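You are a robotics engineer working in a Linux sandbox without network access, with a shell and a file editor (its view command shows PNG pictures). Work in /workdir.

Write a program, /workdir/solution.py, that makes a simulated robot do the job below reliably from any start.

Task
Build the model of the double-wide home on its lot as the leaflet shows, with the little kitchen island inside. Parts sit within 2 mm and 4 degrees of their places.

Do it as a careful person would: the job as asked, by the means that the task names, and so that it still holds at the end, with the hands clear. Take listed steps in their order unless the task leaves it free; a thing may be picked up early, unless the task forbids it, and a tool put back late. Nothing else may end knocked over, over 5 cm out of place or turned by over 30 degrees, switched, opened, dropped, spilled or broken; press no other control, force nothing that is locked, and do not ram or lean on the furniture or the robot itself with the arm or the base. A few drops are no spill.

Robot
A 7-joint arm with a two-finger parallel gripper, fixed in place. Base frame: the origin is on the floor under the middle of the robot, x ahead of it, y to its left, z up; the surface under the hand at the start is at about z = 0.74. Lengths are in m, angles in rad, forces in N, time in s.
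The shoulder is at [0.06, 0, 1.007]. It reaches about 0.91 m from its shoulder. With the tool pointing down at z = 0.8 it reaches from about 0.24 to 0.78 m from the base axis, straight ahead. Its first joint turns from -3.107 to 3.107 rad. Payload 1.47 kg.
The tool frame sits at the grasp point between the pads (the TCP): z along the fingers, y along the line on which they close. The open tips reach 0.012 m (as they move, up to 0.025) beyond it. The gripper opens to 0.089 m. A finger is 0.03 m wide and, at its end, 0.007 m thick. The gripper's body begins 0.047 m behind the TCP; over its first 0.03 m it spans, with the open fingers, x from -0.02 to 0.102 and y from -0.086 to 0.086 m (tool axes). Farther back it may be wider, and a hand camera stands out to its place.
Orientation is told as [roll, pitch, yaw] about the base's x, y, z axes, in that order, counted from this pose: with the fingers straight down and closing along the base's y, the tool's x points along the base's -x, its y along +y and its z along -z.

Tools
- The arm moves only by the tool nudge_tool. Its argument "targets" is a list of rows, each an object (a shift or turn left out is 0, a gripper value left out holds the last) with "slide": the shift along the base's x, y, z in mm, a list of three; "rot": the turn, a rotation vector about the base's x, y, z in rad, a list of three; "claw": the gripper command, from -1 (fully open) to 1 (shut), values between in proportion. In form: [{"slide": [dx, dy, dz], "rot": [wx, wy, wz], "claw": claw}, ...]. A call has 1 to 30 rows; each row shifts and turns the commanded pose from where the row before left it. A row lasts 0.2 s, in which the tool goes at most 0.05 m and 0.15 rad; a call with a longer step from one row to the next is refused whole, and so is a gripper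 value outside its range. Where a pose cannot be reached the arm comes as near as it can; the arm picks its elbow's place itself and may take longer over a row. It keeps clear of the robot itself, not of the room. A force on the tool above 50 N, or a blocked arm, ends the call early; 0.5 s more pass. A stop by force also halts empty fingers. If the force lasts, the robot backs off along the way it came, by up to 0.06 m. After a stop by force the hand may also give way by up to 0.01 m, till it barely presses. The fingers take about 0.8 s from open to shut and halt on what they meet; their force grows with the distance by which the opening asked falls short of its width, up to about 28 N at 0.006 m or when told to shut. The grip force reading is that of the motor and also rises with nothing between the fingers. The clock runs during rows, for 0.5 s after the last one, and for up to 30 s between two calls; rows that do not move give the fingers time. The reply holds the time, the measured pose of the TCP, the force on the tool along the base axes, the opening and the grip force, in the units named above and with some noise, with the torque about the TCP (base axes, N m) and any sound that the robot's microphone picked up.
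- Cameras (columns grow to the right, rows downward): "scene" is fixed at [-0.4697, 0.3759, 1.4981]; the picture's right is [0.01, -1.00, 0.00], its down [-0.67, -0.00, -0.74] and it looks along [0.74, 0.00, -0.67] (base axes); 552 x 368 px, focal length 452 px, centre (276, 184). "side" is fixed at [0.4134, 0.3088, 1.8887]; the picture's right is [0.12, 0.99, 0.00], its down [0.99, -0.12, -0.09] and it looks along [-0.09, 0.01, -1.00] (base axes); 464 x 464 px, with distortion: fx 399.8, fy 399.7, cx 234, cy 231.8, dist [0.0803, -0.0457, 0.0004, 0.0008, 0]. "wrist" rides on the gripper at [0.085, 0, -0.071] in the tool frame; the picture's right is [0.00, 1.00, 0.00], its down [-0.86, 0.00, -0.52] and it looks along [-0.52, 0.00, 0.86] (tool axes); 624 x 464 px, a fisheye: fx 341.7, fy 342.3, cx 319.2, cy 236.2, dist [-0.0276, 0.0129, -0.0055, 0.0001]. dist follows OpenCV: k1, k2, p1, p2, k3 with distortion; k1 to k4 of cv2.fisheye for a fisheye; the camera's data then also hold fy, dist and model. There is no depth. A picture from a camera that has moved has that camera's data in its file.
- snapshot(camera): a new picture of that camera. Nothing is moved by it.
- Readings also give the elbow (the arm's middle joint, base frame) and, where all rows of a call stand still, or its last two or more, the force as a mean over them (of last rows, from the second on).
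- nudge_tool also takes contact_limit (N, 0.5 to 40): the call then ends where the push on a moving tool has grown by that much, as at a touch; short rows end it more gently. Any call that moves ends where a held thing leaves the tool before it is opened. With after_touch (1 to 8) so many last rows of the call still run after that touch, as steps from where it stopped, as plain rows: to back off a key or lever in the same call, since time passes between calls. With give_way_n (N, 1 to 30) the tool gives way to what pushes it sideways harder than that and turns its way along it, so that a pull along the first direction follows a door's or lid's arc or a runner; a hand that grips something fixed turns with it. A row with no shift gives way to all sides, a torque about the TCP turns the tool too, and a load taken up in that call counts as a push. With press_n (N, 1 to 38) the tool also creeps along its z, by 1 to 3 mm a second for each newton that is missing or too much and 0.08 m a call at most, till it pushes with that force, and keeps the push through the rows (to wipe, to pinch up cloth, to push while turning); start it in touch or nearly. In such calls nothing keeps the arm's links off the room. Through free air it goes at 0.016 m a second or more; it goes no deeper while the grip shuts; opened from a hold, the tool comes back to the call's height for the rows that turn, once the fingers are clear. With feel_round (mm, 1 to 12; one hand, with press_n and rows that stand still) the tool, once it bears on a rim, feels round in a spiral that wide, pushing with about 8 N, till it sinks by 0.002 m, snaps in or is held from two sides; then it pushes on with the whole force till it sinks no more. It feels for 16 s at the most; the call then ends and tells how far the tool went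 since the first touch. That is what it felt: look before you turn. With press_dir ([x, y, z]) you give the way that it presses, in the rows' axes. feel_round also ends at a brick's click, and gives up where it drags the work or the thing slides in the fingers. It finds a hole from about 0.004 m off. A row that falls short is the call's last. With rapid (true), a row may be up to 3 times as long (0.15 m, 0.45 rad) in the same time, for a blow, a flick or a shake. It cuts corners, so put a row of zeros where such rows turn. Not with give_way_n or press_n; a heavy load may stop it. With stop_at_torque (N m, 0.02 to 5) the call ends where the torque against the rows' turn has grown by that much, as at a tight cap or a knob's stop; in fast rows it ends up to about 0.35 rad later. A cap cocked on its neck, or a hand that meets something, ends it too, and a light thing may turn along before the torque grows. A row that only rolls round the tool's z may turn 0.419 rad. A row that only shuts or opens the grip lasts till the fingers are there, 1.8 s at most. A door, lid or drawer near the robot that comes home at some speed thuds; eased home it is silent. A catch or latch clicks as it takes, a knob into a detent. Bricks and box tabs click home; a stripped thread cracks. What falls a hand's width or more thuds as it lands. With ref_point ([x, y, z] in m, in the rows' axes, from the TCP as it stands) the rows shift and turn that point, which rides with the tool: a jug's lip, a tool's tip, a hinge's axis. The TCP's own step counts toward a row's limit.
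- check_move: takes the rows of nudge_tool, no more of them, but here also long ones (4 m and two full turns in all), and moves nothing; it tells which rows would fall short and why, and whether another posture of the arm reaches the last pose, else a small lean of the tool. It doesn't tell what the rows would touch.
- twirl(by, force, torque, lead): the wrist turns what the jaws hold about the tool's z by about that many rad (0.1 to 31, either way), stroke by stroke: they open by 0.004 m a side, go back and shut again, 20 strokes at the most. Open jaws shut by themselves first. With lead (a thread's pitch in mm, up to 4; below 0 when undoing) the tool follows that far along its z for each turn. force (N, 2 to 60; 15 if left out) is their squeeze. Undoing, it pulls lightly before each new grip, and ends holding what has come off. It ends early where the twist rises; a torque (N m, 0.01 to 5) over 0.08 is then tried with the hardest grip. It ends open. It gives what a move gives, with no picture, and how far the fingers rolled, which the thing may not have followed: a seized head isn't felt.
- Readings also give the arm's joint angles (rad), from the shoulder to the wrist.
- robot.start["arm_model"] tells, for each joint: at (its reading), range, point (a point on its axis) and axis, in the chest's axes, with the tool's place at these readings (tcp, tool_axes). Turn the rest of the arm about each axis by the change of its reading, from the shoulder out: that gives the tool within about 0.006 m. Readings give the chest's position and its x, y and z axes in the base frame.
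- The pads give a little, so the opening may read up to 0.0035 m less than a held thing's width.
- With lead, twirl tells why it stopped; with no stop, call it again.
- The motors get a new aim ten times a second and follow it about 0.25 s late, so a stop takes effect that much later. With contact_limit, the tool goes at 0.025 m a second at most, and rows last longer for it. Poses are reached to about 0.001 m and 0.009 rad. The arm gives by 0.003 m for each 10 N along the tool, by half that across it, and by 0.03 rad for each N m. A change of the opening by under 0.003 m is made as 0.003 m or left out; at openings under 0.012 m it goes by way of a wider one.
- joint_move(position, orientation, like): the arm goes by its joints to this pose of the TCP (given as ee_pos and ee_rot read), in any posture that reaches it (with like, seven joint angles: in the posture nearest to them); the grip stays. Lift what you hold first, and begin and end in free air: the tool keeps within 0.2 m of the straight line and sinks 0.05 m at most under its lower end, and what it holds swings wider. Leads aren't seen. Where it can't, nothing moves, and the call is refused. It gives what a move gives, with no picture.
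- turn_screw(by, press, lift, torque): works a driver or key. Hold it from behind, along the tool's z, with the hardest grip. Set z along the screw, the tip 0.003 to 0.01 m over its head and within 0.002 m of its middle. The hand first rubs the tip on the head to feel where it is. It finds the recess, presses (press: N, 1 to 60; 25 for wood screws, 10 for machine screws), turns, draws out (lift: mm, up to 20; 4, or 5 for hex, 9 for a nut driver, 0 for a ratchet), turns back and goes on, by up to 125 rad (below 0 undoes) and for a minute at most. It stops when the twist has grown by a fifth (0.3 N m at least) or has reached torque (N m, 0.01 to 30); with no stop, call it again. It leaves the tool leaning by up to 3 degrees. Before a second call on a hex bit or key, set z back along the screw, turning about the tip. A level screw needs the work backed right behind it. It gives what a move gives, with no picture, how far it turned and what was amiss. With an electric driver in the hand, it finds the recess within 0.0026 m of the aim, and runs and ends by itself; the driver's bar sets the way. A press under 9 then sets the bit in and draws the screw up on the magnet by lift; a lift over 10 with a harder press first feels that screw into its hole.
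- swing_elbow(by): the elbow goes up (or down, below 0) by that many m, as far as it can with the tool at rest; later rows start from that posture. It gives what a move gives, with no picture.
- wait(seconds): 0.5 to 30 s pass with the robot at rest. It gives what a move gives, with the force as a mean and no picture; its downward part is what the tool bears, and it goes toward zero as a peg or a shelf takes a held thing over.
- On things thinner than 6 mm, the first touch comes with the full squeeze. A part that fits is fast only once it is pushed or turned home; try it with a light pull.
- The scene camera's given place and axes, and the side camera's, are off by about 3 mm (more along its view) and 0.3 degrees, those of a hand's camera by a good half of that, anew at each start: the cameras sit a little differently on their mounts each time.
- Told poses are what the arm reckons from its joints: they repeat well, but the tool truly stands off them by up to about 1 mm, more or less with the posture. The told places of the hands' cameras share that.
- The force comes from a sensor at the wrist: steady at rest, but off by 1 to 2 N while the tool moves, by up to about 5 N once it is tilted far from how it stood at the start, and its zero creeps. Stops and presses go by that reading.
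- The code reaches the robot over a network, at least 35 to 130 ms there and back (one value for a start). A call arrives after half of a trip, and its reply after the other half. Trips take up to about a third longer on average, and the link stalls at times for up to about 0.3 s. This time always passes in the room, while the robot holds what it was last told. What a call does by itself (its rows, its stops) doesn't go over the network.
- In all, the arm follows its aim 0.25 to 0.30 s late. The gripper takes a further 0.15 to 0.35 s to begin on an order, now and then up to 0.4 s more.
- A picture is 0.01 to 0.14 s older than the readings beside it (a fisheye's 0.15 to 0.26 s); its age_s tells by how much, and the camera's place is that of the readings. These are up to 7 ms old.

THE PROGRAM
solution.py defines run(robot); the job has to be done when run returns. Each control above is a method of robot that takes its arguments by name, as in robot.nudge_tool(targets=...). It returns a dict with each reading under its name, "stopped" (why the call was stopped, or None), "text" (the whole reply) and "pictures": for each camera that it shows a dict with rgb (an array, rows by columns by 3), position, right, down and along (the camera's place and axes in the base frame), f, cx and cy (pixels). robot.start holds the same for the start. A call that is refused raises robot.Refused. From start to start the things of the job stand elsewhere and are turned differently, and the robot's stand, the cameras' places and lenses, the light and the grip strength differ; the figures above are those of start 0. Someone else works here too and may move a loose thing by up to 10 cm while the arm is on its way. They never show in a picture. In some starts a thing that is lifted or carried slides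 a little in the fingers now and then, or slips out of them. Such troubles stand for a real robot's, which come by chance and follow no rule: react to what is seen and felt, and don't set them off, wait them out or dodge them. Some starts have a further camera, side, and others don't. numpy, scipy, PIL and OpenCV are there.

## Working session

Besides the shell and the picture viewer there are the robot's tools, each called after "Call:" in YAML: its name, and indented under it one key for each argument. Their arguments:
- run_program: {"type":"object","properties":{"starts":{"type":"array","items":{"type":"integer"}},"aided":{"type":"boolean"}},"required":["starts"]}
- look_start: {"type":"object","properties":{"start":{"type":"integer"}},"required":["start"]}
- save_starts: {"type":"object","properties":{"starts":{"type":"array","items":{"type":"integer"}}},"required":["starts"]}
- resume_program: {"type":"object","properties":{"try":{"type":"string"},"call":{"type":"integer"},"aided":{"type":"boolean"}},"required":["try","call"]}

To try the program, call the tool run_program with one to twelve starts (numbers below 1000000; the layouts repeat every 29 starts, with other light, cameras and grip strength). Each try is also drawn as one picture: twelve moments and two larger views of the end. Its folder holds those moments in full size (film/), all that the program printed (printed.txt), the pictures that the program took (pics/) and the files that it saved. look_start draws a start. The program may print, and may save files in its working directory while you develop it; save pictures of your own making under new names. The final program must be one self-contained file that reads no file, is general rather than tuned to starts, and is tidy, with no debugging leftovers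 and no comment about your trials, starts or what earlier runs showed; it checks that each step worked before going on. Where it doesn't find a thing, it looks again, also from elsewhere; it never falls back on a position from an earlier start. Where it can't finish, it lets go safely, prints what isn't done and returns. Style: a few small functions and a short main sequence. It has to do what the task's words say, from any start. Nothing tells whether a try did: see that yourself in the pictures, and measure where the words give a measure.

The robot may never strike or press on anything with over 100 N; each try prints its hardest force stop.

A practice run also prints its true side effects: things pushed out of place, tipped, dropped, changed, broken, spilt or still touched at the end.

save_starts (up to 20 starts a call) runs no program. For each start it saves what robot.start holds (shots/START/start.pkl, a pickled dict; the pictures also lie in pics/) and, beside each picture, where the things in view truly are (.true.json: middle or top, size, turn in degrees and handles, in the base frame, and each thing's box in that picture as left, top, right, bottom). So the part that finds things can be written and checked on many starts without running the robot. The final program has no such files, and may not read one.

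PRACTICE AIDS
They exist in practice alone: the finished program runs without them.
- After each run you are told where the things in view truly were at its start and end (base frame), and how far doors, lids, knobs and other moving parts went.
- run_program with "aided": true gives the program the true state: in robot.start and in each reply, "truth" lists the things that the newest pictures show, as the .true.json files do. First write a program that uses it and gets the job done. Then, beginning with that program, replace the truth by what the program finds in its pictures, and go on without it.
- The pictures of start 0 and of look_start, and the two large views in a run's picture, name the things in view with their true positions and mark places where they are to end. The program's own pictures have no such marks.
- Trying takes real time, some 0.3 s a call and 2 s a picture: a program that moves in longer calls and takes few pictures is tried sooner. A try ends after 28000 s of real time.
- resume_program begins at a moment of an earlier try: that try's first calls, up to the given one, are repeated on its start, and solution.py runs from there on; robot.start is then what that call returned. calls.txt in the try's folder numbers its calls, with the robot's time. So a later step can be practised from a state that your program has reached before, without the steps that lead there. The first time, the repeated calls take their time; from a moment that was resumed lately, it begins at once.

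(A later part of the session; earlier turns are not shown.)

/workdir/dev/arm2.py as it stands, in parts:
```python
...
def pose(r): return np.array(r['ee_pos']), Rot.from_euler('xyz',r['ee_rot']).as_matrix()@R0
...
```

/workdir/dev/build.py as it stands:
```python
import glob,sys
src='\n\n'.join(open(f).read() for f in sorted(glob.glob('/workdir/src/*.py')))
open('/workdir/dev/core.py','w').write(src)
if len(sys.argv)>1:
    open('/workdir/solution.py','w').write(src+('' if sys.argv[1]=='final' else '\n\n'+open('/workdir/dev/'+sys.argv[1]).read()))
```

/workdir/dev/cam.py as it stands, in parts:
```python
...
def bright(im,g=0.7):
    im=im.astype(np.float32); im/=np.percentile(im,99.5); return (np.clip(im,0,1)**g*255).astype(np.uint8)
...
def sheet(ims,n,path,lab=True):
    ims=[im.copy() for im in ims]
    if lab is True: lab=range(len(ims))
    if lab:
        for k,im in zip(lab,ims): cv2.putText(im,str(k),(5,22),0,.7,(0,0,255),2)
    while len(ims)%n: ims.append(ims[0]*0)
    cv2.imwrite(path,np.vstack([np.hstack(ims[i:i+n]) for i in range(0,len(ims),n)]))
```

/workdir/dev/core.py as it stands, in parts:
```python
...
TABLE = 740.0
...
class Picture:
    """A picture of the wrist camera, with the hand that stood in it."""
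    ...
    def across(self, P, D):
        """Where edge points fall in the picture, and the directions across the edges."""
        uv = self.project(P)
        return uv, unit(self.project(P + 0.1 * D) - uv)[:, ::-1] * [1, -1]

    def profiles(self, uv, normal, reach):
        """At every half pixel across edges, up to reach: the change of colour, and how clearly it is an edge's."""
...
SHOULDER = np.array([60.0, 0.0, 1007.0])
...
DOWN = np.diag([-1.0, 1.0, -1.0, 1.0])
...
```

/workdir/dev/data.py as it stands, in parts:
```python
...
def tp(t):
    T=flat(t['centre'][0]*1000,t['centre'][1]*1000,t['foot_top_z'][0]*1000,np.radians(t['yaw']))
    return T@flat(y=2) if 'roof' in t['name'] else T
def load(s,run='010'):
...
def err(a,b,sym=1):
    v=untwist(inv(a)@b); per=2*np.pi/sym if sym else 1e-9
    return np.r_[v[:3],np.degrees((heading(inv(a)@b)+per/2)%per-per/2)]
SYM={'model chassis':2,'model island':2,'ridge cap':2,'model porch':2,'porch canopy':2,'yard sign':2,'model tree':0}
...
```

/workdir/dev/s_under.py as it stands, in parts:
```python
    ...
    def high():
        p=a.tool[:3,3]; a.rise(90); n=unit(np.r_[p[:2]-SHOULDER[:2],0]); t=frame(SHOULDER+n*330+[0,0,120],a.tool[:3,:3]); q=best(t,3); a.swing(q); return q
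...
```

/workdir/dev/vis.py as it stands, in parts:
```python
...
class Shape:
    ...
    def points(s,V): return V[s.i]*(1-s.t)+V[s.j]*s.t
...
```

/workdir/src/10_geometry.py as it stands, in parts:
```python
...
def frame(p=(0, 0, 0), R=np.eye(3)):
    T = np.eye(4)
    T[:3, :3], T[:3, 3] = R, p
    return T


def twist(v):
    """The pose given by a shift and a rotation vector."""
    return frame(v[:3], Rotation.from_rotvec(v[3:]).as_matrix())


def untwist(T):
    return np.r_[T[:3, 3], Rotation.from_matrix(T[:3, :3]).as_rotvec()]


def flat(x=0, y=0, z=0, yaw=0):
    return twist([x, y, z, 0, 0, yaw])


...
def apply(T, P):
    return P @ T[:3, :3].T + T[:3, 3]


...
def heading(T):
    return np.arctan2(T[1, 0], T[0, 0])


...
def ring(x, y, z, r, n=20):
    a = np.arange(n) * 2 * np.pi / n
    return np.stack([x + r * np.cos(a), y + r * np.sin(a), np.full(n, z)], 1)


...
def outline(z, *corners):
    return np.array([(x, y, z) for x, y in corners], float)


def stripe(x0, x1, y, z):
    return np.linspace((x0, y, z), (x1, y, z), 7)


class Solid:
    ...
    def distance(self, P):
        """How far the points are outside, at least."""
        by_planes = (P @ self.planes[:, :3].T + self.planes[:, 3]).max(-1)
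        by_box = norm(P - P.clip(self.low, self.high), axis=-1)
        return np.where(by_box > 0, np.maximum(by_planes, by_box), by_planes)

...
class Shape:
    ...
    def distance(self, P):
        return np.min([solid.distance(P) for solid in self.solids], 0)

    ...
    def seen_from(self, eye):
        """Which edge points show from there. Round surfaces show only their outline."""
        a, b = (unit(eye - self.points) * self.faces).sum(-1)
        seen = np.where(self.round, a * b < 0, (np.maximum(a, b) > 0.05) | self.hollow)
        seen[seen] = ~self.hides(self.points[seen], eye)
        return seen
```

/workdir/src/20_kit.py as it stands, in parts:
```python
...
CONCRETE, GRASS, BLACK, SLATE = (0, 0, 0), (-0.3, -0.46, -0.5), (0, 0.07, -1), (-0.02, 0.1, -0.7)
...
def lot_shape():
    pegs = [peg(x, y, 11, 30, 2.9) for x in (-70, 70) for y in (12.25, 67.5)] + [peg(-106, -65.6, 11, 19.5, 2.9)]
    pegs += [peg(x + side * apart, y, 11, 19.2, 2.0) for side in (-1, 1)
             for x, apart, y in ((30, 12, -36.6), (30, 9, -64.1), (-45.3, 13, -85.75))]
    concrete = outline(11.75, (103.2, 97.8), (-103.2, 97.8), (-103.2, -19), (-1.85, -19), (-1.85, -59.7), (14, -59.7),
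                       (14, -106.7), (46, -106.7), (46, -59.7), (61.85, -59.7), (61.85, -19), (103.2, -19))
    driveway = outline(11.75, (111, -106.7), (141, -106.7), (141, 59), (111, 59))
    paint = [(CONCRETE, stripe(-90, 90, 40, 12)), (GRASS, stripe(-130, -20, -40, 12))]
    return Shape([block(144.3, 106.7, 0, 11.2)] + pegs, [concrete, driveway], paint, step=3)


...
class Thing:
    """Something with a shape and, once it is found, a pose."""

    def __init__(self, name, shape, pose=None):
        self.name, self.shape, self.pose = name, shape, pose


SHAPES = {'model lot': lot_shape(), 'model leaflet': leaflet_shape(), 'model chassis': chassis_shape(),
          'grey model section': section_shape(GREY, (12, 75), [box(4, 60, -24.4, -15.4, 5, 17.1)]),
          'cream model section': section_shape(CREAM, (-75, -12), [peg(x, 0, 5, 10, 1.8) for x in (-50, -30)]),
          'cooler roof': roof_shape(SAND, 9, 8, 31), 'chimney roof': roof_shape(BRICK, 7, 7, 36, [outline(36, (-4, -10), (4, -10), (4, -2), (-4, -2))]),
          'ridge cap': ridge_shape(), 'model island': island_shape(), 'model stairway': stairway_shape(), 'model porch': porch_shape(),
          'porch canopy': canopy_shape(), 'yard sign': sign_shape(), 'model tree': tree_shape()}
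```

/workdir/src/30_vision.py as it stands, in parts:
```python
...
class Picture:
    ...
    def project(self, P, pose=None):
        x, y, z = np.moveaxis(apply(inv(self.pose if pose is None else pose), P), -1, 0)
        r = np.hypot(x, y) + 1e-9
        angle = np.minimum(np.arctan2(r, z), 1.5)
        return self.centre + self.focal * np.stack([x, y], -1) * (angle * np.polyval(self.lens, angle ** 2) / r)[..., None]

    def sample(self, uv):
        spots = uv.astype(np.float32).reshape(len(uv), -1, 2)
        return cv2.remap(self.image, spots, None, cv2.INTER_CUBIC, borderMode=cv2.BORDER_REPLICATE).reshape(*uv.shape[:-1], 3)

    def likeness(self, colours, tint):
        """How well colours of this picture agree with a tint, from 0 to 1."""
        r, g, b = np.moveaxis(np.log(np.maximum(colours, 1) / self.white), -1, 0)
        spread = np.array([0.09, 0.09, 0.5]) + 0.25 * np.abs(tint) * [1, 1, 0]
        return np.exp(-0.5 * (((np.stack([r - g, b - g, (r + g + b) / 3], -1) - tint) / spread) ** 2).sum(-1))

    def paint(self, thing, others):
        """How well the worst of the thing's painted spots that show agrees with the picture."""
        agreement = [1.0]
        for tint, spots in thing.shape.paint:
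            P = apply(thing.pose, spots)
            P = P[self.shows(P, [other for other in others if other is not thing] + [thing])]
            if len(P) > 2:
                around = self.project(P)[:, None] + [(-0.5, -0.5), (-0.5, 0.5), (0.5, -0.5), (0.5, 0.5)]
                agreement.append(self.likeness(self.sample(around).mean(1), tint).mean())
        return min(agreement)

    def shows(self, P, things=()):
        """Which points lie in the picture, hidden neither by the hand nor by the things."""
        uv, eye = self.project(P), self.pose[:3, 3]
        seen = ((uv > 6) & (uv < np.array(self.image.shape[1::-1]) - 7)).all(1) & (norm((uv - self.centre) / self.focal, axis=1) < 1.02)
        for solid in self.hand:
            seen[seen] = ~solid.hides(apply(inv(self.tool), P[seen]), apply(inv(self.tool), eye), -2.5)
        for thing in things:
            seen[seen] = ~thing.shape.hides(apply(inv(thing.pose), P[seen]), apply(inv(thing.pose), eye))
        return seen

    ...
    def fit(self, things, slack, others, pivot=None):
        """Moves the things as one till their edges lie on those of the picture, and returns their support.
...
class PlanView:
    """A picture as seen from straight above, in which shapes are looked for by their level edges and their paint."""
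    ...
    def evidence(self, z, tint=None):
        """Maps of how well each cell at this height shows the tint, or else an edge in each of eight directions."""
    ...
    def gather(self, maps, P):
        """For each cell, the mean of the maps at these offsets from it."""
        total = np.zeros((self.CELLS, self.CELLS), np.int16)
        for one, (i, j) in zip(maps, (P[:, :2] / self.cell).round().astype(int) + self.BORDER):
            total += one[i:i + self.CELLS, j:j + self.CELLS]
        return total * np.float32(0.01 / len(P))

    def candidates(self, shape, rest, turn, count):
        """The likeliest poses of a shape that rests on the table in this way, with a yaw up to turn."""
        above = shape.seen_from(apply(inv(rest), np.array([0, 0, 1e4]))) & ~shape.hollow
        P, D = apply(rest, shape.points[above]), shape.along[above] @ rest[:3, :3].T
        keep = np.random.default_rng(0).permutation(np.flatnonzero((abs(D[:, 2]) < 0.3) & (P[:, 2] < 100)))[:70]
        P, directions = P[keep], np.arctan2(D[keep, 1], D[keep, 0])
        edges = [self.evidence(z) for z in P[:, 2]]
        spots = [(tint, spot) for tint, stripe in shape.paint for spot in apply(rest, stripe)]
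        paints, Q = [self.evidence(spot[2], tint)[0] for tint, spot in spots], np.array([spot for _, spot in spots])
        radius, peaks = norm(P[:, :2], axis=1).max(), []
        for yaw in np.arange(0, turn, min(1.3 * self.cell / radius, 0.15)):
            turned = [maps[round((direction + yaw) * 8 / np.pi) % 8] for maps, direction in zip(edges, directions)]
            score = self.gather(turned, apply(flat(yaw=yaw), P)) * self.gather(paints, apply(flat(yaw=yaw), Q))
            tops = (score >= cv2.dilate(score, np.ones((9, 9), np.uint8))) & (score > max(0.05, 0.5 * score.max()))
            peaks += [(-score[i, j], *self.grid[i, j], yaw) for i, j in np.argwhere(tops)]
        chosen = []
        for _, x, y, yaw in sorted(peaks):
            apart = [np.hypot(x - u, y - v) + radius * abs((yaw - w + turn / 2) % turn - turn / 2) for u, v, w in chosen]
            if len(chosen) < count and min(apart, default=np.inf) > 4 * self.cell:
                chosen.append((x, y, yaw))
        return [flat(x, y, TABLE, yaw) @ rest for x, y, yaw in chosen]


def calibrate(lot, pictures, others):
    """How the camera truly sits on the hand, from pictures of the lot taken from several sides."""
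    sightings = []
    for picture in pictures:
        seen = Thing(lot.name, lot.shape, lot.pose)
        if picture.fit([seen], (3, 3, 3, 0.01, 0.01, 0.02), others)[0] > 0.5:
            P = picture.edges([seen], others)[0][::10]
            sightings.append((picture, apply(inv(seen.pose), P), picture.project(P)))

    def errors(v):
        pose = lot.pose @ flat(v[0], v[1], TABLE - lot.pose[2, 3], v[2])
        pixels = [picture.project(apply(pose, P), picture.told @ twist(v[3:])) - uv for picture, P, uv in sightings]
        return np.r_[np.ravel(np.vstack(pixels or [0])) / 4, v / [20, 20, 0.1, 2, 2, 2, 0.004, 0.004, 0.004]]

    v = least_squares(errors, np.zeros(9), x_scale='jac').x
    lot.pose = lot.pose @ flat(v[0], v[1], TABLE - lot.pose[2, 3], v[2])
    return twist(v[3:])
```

View /workdir/view/a.png

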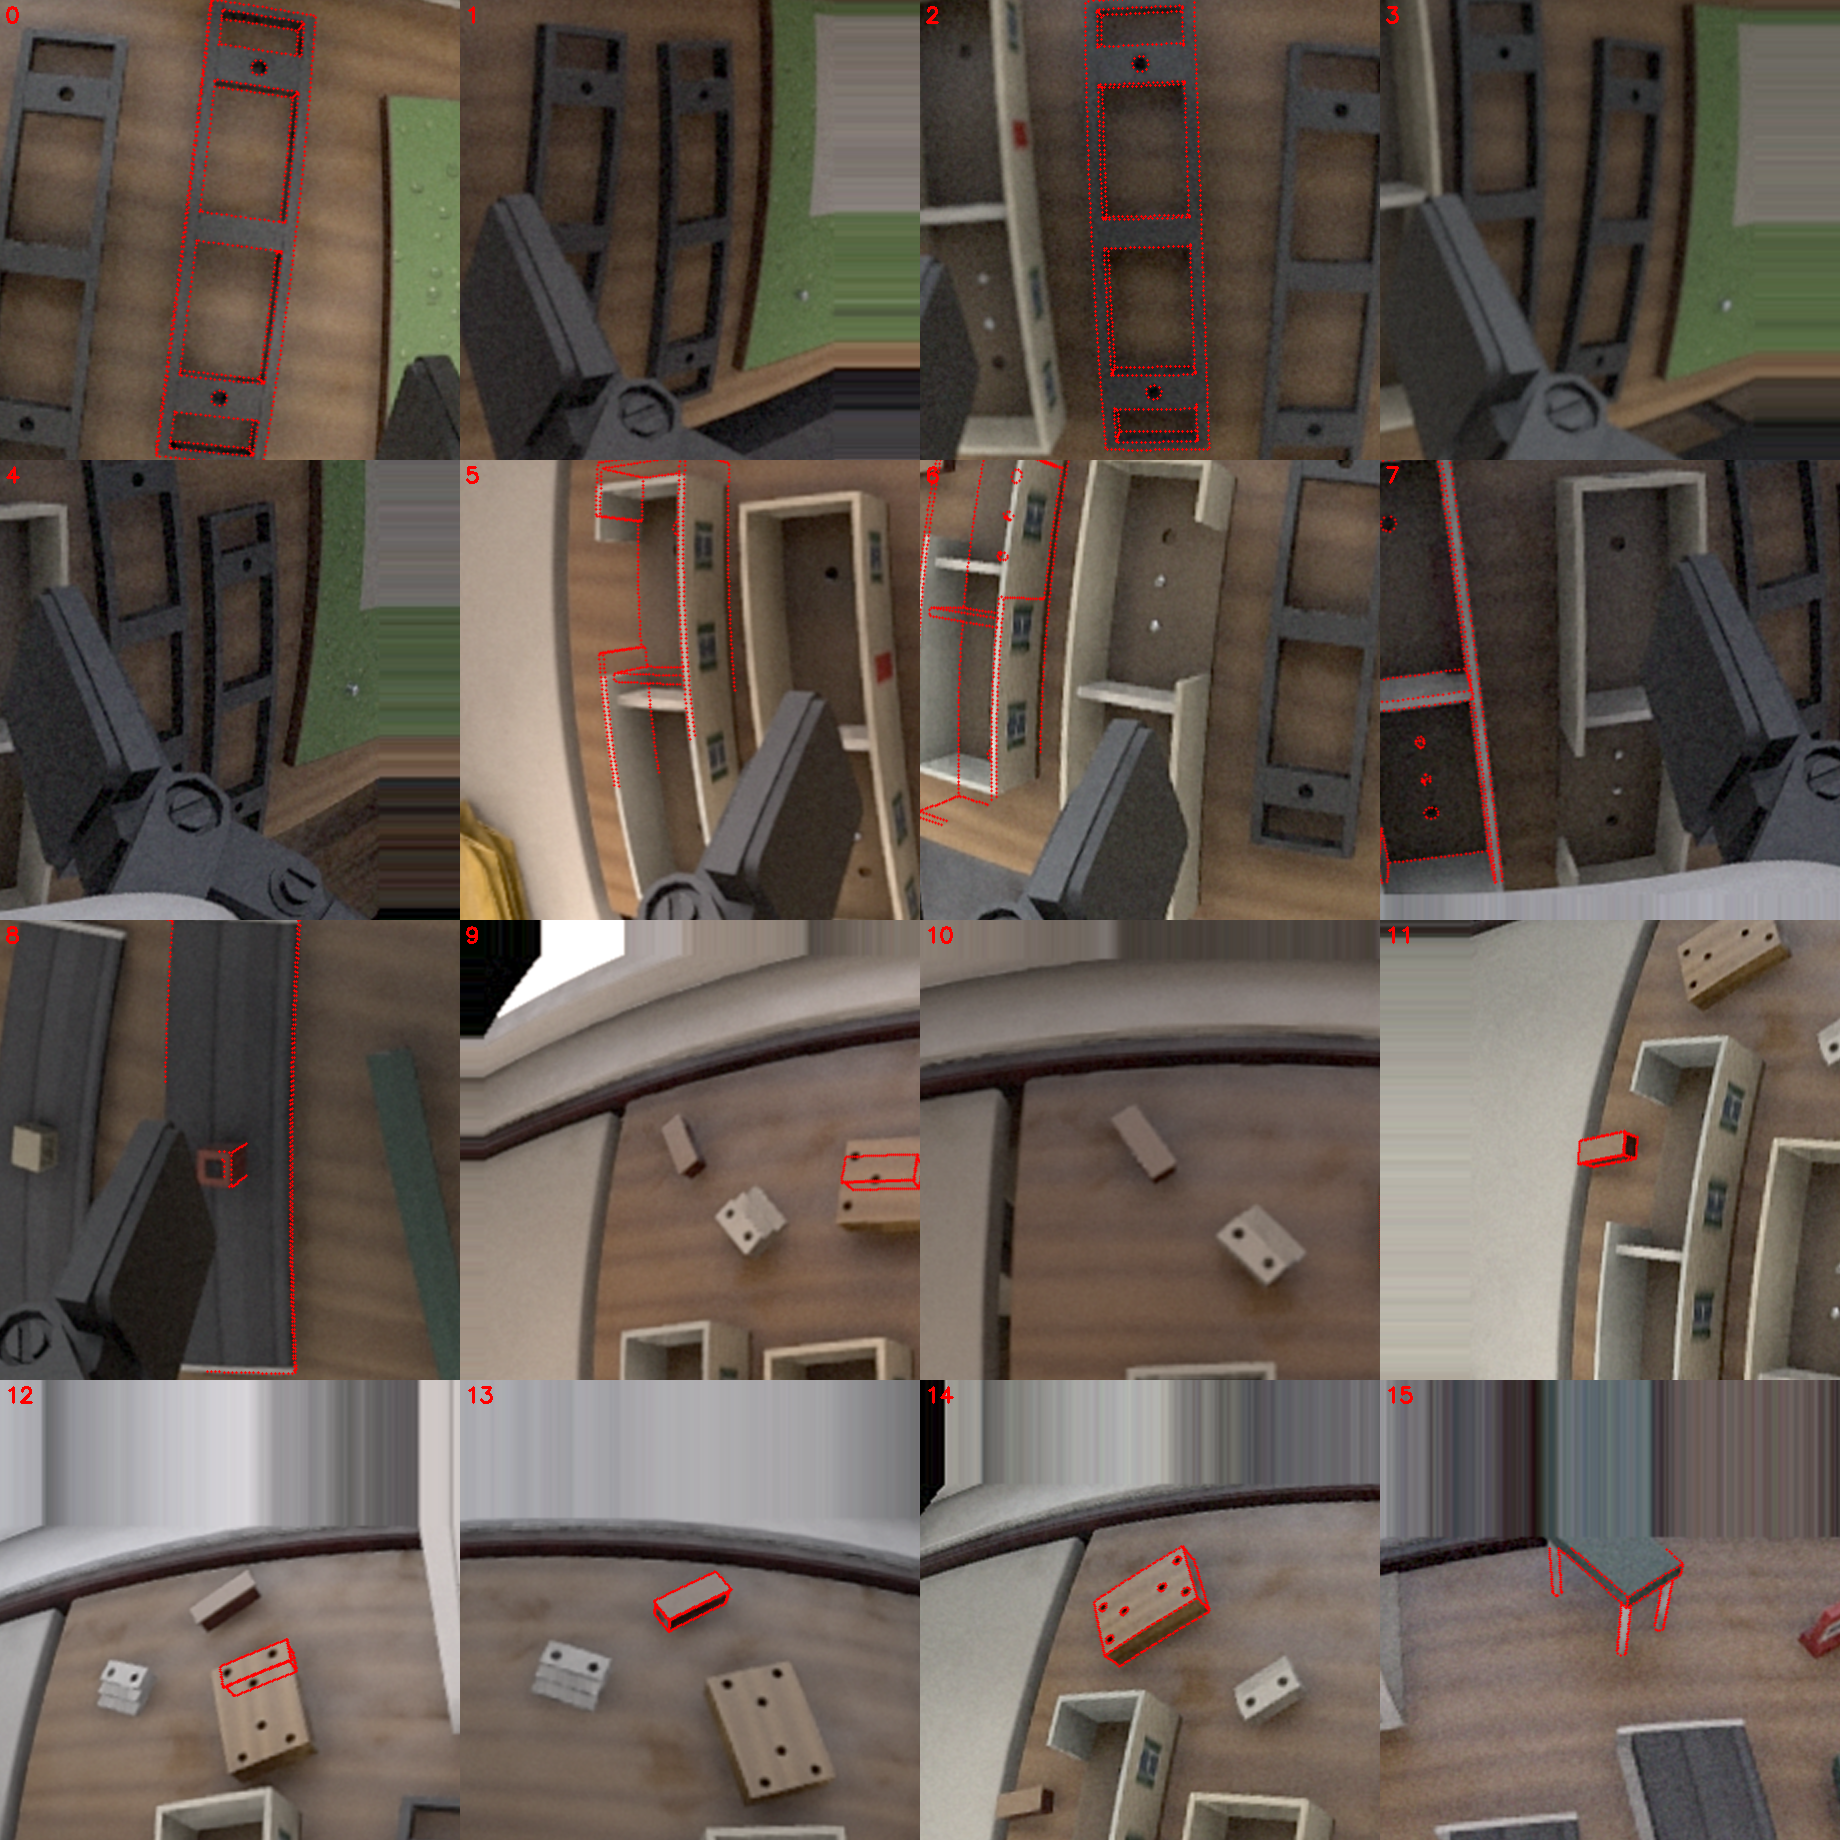

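```bash
cd /workdir; python3 - <<'E'
p='/workdir/src/30_vision.py'; s=open(p).read()
a=s.index('    def likeness'); b=s.index('    def shows(self')
s=s[:a]+'''    def likeness(self, colours, tint):
        """How well colours of this picture agree with a tint, from 0 to 1."""
        r, g, b = np.moveaxis(np.log(np.maximum(colours, 1) / self.white), -1, 0)
        noise = 0.6 * self.grain / (self.white.mean() * np.exp(tint[2]))
        spread = [0.06 + noise + 0.25 * abs(tint[0]), 0.06 + noise + 0.25 * abs(tint[1]), 0.55]
        return np.exp(-0.5 * (((np.stack([r - g, b - g, (r + g + b) / 3], -1) - tint) / spread) ** 2).sum(-1))

    def paint(self, thing, others):
        """For each of the thing's tinted stripes, the summed likeness of the spots that show, and their number."""
        sums = []
        for tint, spots in thing.shape.paint:
            P = apply(thing.pose, spots)
            seen = self.shows(P, [other for other in others if other is not thing] + [thing])
            colours = self.sample(self.project(P)[:, None] + ring(0, 0, 0, 0.8, 6)[:, :2]).mean(1)
            sums.append((self.likeness(colours, tint)[seen].sum(), seen.sum()))
        return np.array(sums)

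'''+s[b:]
a=s.index('    def candidates'); b=s.index('def calibrate')
s=s[:a]+'''    def candidates(self, shape, rest, turn):
        """Scores and places (x, y, yaw up to turn) at which a shape may rest on the table in this way."""
        above = shape.seen_from(apply(inv(rest), np.array([0, 0, 1e4]))) & ~shape.hollow
        P, D = apply(rest, shape.points[above]), shape.along[above] @ rest[:3, :3].T
        keep = np.random.default_rng(0).permutation(np.flatnonzero((abs(D[:, 2]) < 0.3) & (P[:, 2] < 100)))[:70]
        P, directions = P[keep], np.arctan2(D[keep, 1], D[keep, 0])
        edges = [self.evidence(z) for z in P[:, 2]]
        spots = [(tint, spot) for tint, stripe in shape.paint for spot in apply(rest, stripe)]
        paints, Q = [self.evidence(spot[2], tint)[0] for tint, spot in spots], np.array([spot for _, spot in spots])
        peaks = []
        for yaw in np.arange(0, turn, min(1.3 * self.cell / norm(P[:, :2], axis=1).max(), 0.15)):
            turned = [maps[round((direction + yaw) * 8 / np.pi) % 8] for maps, direction in zip(edges, directions)]
            score = (0.05 + self.gather(turned, apply(flat(yaw=yaw), P))) * self.gather(paints, apply(flat(yaw=yaw), Q))
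            tops = (score >= cv2.dilate(score, np.ones((9, 9), np.uint8))) & (score > max(0.06, 0.4 * score.max()))
            peaks += [(score[i, j], *self.grid[i, j], yaw) for i, j in np.argwhere(tops)]
        return peaks


def distinct(peaks, shape, turn, count):
    """The best few of the candidates that are not the same one over again."""
    chosen, length = [], shape.high[0]
    for _, x, y, yaw in sorted(peaks, reverse=True):
        same = [np.hypot(x - u, y - v) < 8 + 0.2 * length and abs((yaw - w + turn / 2) % turn - turn / 2) * length < 12
                for u, v, w in chosen]
        if not any(same):
            chosen.append((x, y, yaw))
        if len(chosen) == count:
            break
    return chosen


def on_table(thing, shift):
    """The slack of a thing that lies within about shift of its pose, and the level pivot that it refers to."""
    length = thing.shape.high[0]
    return (shift * (1 + length / 80), shift, 0.7, 0.003, 0.003, shift / length), flat(*thing.pose[:3, 3], heading(thing.pose))


def judge(thing, pictures, others):
    """Fits the thing to the picture that shows most of it, and scores it by its edges and paint in several."""
    counts = [len(picture.edges([thing], others)[0]) / norm(picture.pose[:3, 3] - thing.pose[:3, 3]) for picture in pictures]
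    edges, paint = np.array([0, 0.06 * len(thing.shape.points)]), np.array([0.3, 1])
    for rank, k in enumerate(np.argsort(counts)[::-1][:3]):
        probe = Thing(thing.name, thing.shape, thing.pose) if rank else thing
        slack, pivot = on_table(probe, 1 if rank else 3.5)
        support, count = pictures[k].fit([probe], slack, others, pivot)
        edges, paint = edges + (support * count, count), paint + pictures[k].paint(probe, others)
    return edges[0] / edges[1] * (paint[:, 0] / paint[:, 1]).min() ** 0.4


def overlap(a, b):
    return any(one.shape.distance(apply(inv(one.pose) @ other.pose, other.shape.points)).min() < -1 for one, other in ((a, b), (b, a)))


def identify(things, pictures, known, allowed):
    """Gives a pose to those of the things that the pictures show, the clearest sightings first."""
    kinds = {thing.shape: thing for thing in things}
    peaks = {shape: [] for shape in kinds}
    for picture in pictures:
        view = PlanView(picture, known)
        for shape, thing in kinds.items():
            peaks[shape] += [peak for peak in view.candidates(shape, np.eye(4), thing.turn) if allowed(np.array(peak[1:3]))]
    sightings = []
    for shape, thing in kinds.items():
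        for x, y, yaw in distinct(peaks[shape], shape, thing.turn, 8):
            seen = Thing(thing.name, shape, flat(x, y, TABLE, yaw))
            sightings.append((judge(seen, pictures, known), seen))
    known = list(known)
    for score, seen in sorted(sightings, key=lambda sighting: -sighting[0]):
        wanted = [thing for thing in things if thing.shape is seen.shape and thing not in known]
        if wanted and score > 0.45 and not any(overlap(seen, other) for other in known):
            wanted[0].pose = seen.pose
            known.append(wanted[0])
    return sightings


'''+s[b:]
open(p,'w').write(s)
p='/workdir/src/20_kit.py'; s=open(p).read()
s=s.replace("paint = [(CONCRETE, stripe(-90, 90, 40, 12)), (GRASS, stripe(-130, -20, -40, 12))]","paint = [(GRASS, stripe(-135, -15, -40, 11.3)), (GRASS, outline(11.3, *itertools.product((70, 85, 100), (-40, -90))))]")
s=s.replace('''    """Something with a shape and, once it is found, a pose."""

    def __init__(self, name, shape, pose=None):
        self.name, self.shape, self.pose = name, shape, pose
''','''    """Something with a shape and, once it is found, a pose. It looks the same when it is turned by turn."""

    def __init__(self, name, shape, pose=None, turn=2 * np.pi):
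        self.name, self.shape, self.pose, self.turn = name, shape, pose, turn
''')
open(p,'w').write(s)
E
python3 dev/build.py
cat > dev/t14.py <<'E'
from data import *
for s in(29,36,41,43,50,55):
    pics,T=load(s); known=[t for t in T if t.name in('model lot','model leaflet')]; lot=[t for t in T if t.name=='model lot'][0]; leaf=[t for t in T if t.name=='model leaflet'][0]
    t0=time.time(); X=calibrate(lot,pics,[leaf])
    for p in pics: p.pose=p.told@X
    parts=[Thing(n,SHAPES[n],None,2*np.pi/SYM.get(n,1) if SYM.get(n,1) else .1) for n in [*list(SHAPES)[2:],'model chassis']]
    allowed=lambda p: 150<norm(p-SHOULDER[:2])<900 and (p-leaf.pose[:2,3])@leaf.pose[:2,1]<100
    S=identify(parts,pics[5:],known,allowed); print(s,'X',untwist(X)*[1,1,1,1e3,1e3,1e3],'t',round(time.time()-t0))
    for u in parts[:-1]:
        sym=SYM.get(u.name,1); E=lambda pose:min([err(t.pose,pose,sym) for t in T if t.name==u.name],key=norm)
        sc=sorted([(round(float(a),2),norm(E(b.pose))<6) for a,b in S if b.shape is u.shape],reverse=True)
        print(f'   {u.name:20s}',None if u.pose is None else E(u.pose).round(1),'true',[a for a,b in sc if b][:2],'false',[a for a,b in sc if not b][:2])
E
python3 dev/t14.py
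```

```text
29 X [ 0.81 -0.81 -1.83 -1.44  1.4   1.58] t 26
   model chassis        [-0.9 -0.6  0.8  0. ] true [0.69, 0.61] false [0.34, 0.27]
   grey model section   [-1.4  1.5  0.6 -0. ] true [0.73] false [0.37, 0.32]
   cream model section  [-0.6  1.   0.1 -0.4] true [0.74] false [0.37, 0.37]
   cooler roof          [-1.2 -1.1  1.2 -0. ] true [0.75, 0.7] false [0.42, 0.35]
   chimney roof         [-1.4 -0.7  0.9  0.2] true [0.71, 0.54] false [0.44, 0.31]
   ridge cap            [ 1.5  0.7  0.4 -0.2] true [0.58, 0.55] false [0.4, 0.33]
   model island         None true [] false [0.45, 0.44]
   model stairway       [-1.1 -0.3  0.1  0.1] true [0.63] false [0.4, 0.36]
   model porch          [-1.3 -1.5  0.7 -0.3] true [0.77] false [0.35, 0.3]
   porch canopy         [ 0.8  0.8 -0.2  0.5] true [0.58, 0.53] false [0.19, 0.18]
   yard sign            [ 0.   0.7 -0.1 -0.5] true [0.6, 0.51] false [0.34, 0.13]
   model tree           [ 0.4 -0.3  0.5  0. ] true [0.51, 0.49] false [0.13, 0.11]
36 X [ 1.05 -0.87 -1.56 -1.67  1.77  1.09] t 25
   model chassis        [ 0.1  0.5  0.4 -0. ] true [0.49] false [0.31, 0.29]
   grey model section   [ 0.2  0.7  0.4 -0.3] true [0.67] false [0.39, 0.38]
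   cream model section  [ 0.5  0.8  0.1 -0.5] true [0.67] false [0.43, 0.42]
   cooler roof          [ 0.  -0.2  1.1 -0.2] true [0.68, 0.59] false [0.36, 0.36]
   chimney roof         [-0.4  0.3  0.9 -0.1] true [0.65, 0.44] false [0.35, 0.27]
   ridge cap            [30.3 -0.1 -0.1  0.3] true [] false [0.49, 0.46]
   model island         [-0.8  0.8  0.2 -0.5] true [0.7] false [0.42, 0.34]
   model stairway       [1.4 1.1 0.2 0.2] true [0.62] false [0.28, 0.23]
   model porch          [-1.  -1.2  0.5  0.4] true [0.69] false [0.36, 0.36]
   porch canopy         [ 0.4 -0.8 -0.1  0.3] true [0.53] false [0.16, 0.15]
   yard sign            [-0.3  0.   0.  -0.3] true [0.49] false [0.17, 0.11]
   model tree           None true [0.41] false [0.15, 0.14]
41 X [ 0.36  0.9  -0.82 -0.75  0.08  1.22] t 26
   model chassis        [-0.7  0.6  0.2 -0.5] true [0.7, 0.58] false [0.33, 0.31]
   grey model section   [ 0.7  0.3 -0.3 -0. ] true [0.74, 0.42] false [0.36, 0.31]
   cream model section  [-0.6  1.  -0.   0.3] true [0.73] false [0.37, 0.36]
   cooler roof          [-1.7  0.4  0.3  0.4] true [0.68, 0.68] false [0.34, 0.28]
   chimney roof         [-1.8  1.1  0.3 -0.5] true [0.67, 0.51] false [0.37, 0.32]
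   ridge cap            [-0.1 -1.5 -0.4  0.5] true [0.48] false [0.41, 0.4]
   model island         [ 0.9  0.6  0.  -0. ] true [0.73] false [0.46, 0.31]
   model stairway       [ 1.5 -0.7 -0.2  0.9] true [0.61] false [0.4, 0.33]
   model porch          [-0.1 -0.4 -0.2 -0.7] true [0.72] false [0.28, 0.27]
   porch canopy         [-1.2 -0.8  0.  -0.1] true [0.59] false [0.18, 0.16]
   yard sign            [ 0.4  1.3 -0.2 -0.6] true [0.66] false [0.47, 0.26]
   model tree           [-0.9 -0.8  0.7 -0. ] true [0.47] false [0.28, 0.15]
43 X [-0.55  1.04 -2.2   1.58 -2.43  0.3 ] t 26
   model chassis        [ 0.7  0.6 -0.6 -0.5] true [0.54] false [0.3, 0.3]
   grey model section   [ 0.8  1.  -0.1  0.3] true [0.65] false [0.46, 0.37]
   cream model section  [ 0.3  1.2 -0.4  0.3] true [0.67] false [0.46, 0.45]
   cooler roof          [-0.   1.1  0.7  0.2] true [0.64, 0.64] false [0.33, 0.3]
   chimney roof         [-0.6 -1.7  0.3  0.4] true [0.65, 0.59] false [0.34, 0.31]
   ridge cap            [ 1.1  1.4 -0.3  0.1] true [0.49] false [0.45, 0.39]
   model island         [-1.  -0.5  0.  -0.9] true [0.67] false [0.28, 0.27]
   model stairway       [-1.4 -1.1  0.1  0.9] true [0.58] false [0.43, 0.37]
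   model porch          [-1.1  0.9  0.6  0.1] true [0.64] false [0.34, 0.33]
   porch canopy         [-1.   0.8  0.1 -0.2] true [0.55, 0.43] false [0.22, 0.15]
   yard sign            [ 0.2 -2.1  0.  -0.7] true [0.55] false [0.36, 0.15]
   model tree           [0.1 1.7 0.5 0. ] true [0.46, 0.45] false [0.15, 0.14]
50 X [ 1.56 -0.94 -0.73  1.61 -4.62  5.09] t 26
   model chassis        [-0.7 -1.2  0.  -0. ] true [0.59, 0.44] false [0.27, 0.25]
   grey model section   [-0.5 -0.4  0.   0.5] true [0.67] false [0.35, 0.27]
   cream model section  [-0.8 -0.8 -0.4 -0.1] true [0.69] false [0.24, 0.22]
   cooler roof          [-0.7  0.1  0.3  0.2] true [0.7, 0.63] false [0.32, 0.25]
   chimney roof         [-0.5 -0.6  0.3  0.4] true [0.72, 0.62] false [0.38, 0.3]
   ridge cap            [ 0.2 -0.8 -0.  -0.3] true [0.54] false [0.42, 0.35]
   model island         [-0.1  0.7  0.1 -0.4] true [0.64] false [0.46, 0.42]
   model stairway       [-0.4  0.4 -0.  -0.1] true [0.61] false [0.41, 0.36]
   model porch          [ 0.8 -0.7  0.2  0. ] true [0.66] false [0.3, 0.28]
   porch canopy         [ 0.5  0.1  0.  -0.2] true [0.53] false [0.18, 0.18]
   yard sign            [-1.  -0.3 -0.2  0.2] true [0.64] false [0.21, 0.16]
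   model tree           None true [0.37] false [0.16, 0.15]
55 X [ 2.76 -0.43  0.59  0.24  0.26 -2.75] t 26
   model chassis        [ 1.  -0.1  0.8  0.5] true [0.75, 0.68] false [0.38, 0.36]
   grey model section   [-0.1 -0.9 -0.1  0.5] true [0.78, 0.54] false [0.62, 0.47]
   cream model section  [ 1.  -0.4  0.1  0.2] true [0.77, 0.67] false [0.26, 0.26]
   cooler roof          [ 2.  -0.8  1.1 -0.2] true [0.69, 0.59] false [0.37, 0.36]
   chimney roof         [ 2.2 -1.2  0.5  0. ] true [0.73, 0.52] false [0.35, 0.25]
   ridge cap            [-0.7  0.2 -0.4 -0.5] true [0.67] false [0.56, 0.54]
   model island         None true [] false [0.5, 0.43]
   model stairway       [-0.8  1.3  0.  -0.3] true [0.72] false [0.39, 0.33]
   model porch          [-1.3 -0.1  0.5  0.2] true [0.82] false [0.34, 0.34]
   porch canopy         [ 1.2 -0.  -0.3 -0.7] true [0.57] false [0.33, 0.18]
   yard sign            [-0.4  0.9 -0.2 -0.2] true [0.73] false [0.25, 0.18]
   model tree           [ 1.2  0.1  0.9 -0. ] true [0.48, 0.46] false [0.12, 0.11]
```

```bash
cd /workdir; cat >> dev/data.py <<'E'
def close(run,name,X=np.zeros(6)):
    out=[]
    for l in pickle.load(open(f'/workdir/runs/{run}/log.pkl','rb')):
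        if not l['tag'].startswith(name) or 'under' in l['tag']: continue
        if 'read' in l:
            r=l['read']; tool=frame(1000*np.array(r['ee_pos']),Rotation.from_euler('xyz',r['ee_rot']).as_matrix())@DOWN; op=r['opening']*1000
        else: tool,op=l['tool'],l['opening']
        p=Picture(l['cam'],tool,op,twist(X),np.array([95.,90,85])); T=[Thing(t['name'],SHAPES[t['name']],tp(t)) for t in l['truth'] if t['name'] in SHAPES]
        me=[t for t in T if t.name==name]
        if me: out.append((p,min(me,key=lambda t:norm(t.pose[:3,3]-tool[:3,3])),T,l['tag']))
    return out
def graded(p,things,others,k=3,size=(400,400),c=None):
    im=cv2.resize(C.bright(p.image[...,::-1],.6),None,fx=k,fy=k,interpolation=cv2.INTER_CUBIC)
    P,D=p.edges(things,others)
    if len(P):
        uv,n=p.across(P,D); g=(p.profiles(uv,n,1)[1]*[.5,1,1,1,.5]).max(1)
        for u,w in zip((uv+.5)*k-.5,g): cv2.circle(im,tuple(u.round().astype(int)),1,(0,int(255*w),int(255*(1-w))),-1)
        if c is None: c=(uv.min(0)+uv.max(0))/2
    if size is None: return im
    if c is None: c=p.centre
    return cv2.getRectSubPix(im,size,tuple(map(float,c*k)))
E
cat > dev/t15.py <<'E'
from data import *
ims=[]
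for run,name,k,idx in(('007_start21','model tree',1.5,(0,1,2,3,6)),('008_start21','model tree',1.5,(0,1,2)),('007_start24','ridge cap',1.2,(0,1,3,6)),('008_start24','ridge cap',1,(0,1,2)),('008_start14','porch canopy',1.7,(0,1,2)),('008_start14','yard sign',2,(0,2))):
    V=close(run,name)
    for i in idx:
        p,t,T,tag=V[i]; o=[u for u in T if u is not t]; sc=p.fit([t],[2,2,2,.005,.005,.02],o); print(len(ims),tag,round(sc[0],2),sc[1]); ims.append(graded(p,[t],o,k,(380,380)))
C.sheet(ims,5,'view/a.png')
E
python3 dev/t15.py
```

```text
0 model tree 225 45 0.11 0.6 141
1 model tree 0 5 0.125 0.38 56
2 model tree 270 65 0.11 0.54 173
3 model tree 315 45 0.11 0.63 144
4 model tree 180 65 0.11 0.57 171
5 model tree before 0.66 141
6 model tree open 0.57 152
7 model tree shut 0.54 122
8 ridge cap 90 5 0.16 0.66 320
9 ridge cap 45 45 0.14 0.72 437
10 ridge cap 90 65 0.125 0.8 270
11 ridge cap 180 5 0.16 0.72 220
12 ridge cap before 0.77 320
13 ridge cap open 0.69 307
14 ridge cap shut 0.6 229
15 porch canopy before 0.77 248
16 porch canopy open 0.77 263
17 porch canopy shut 0.75 201
18 yard sign before 0.8 252
19 yard sign shut 0.71 116
```

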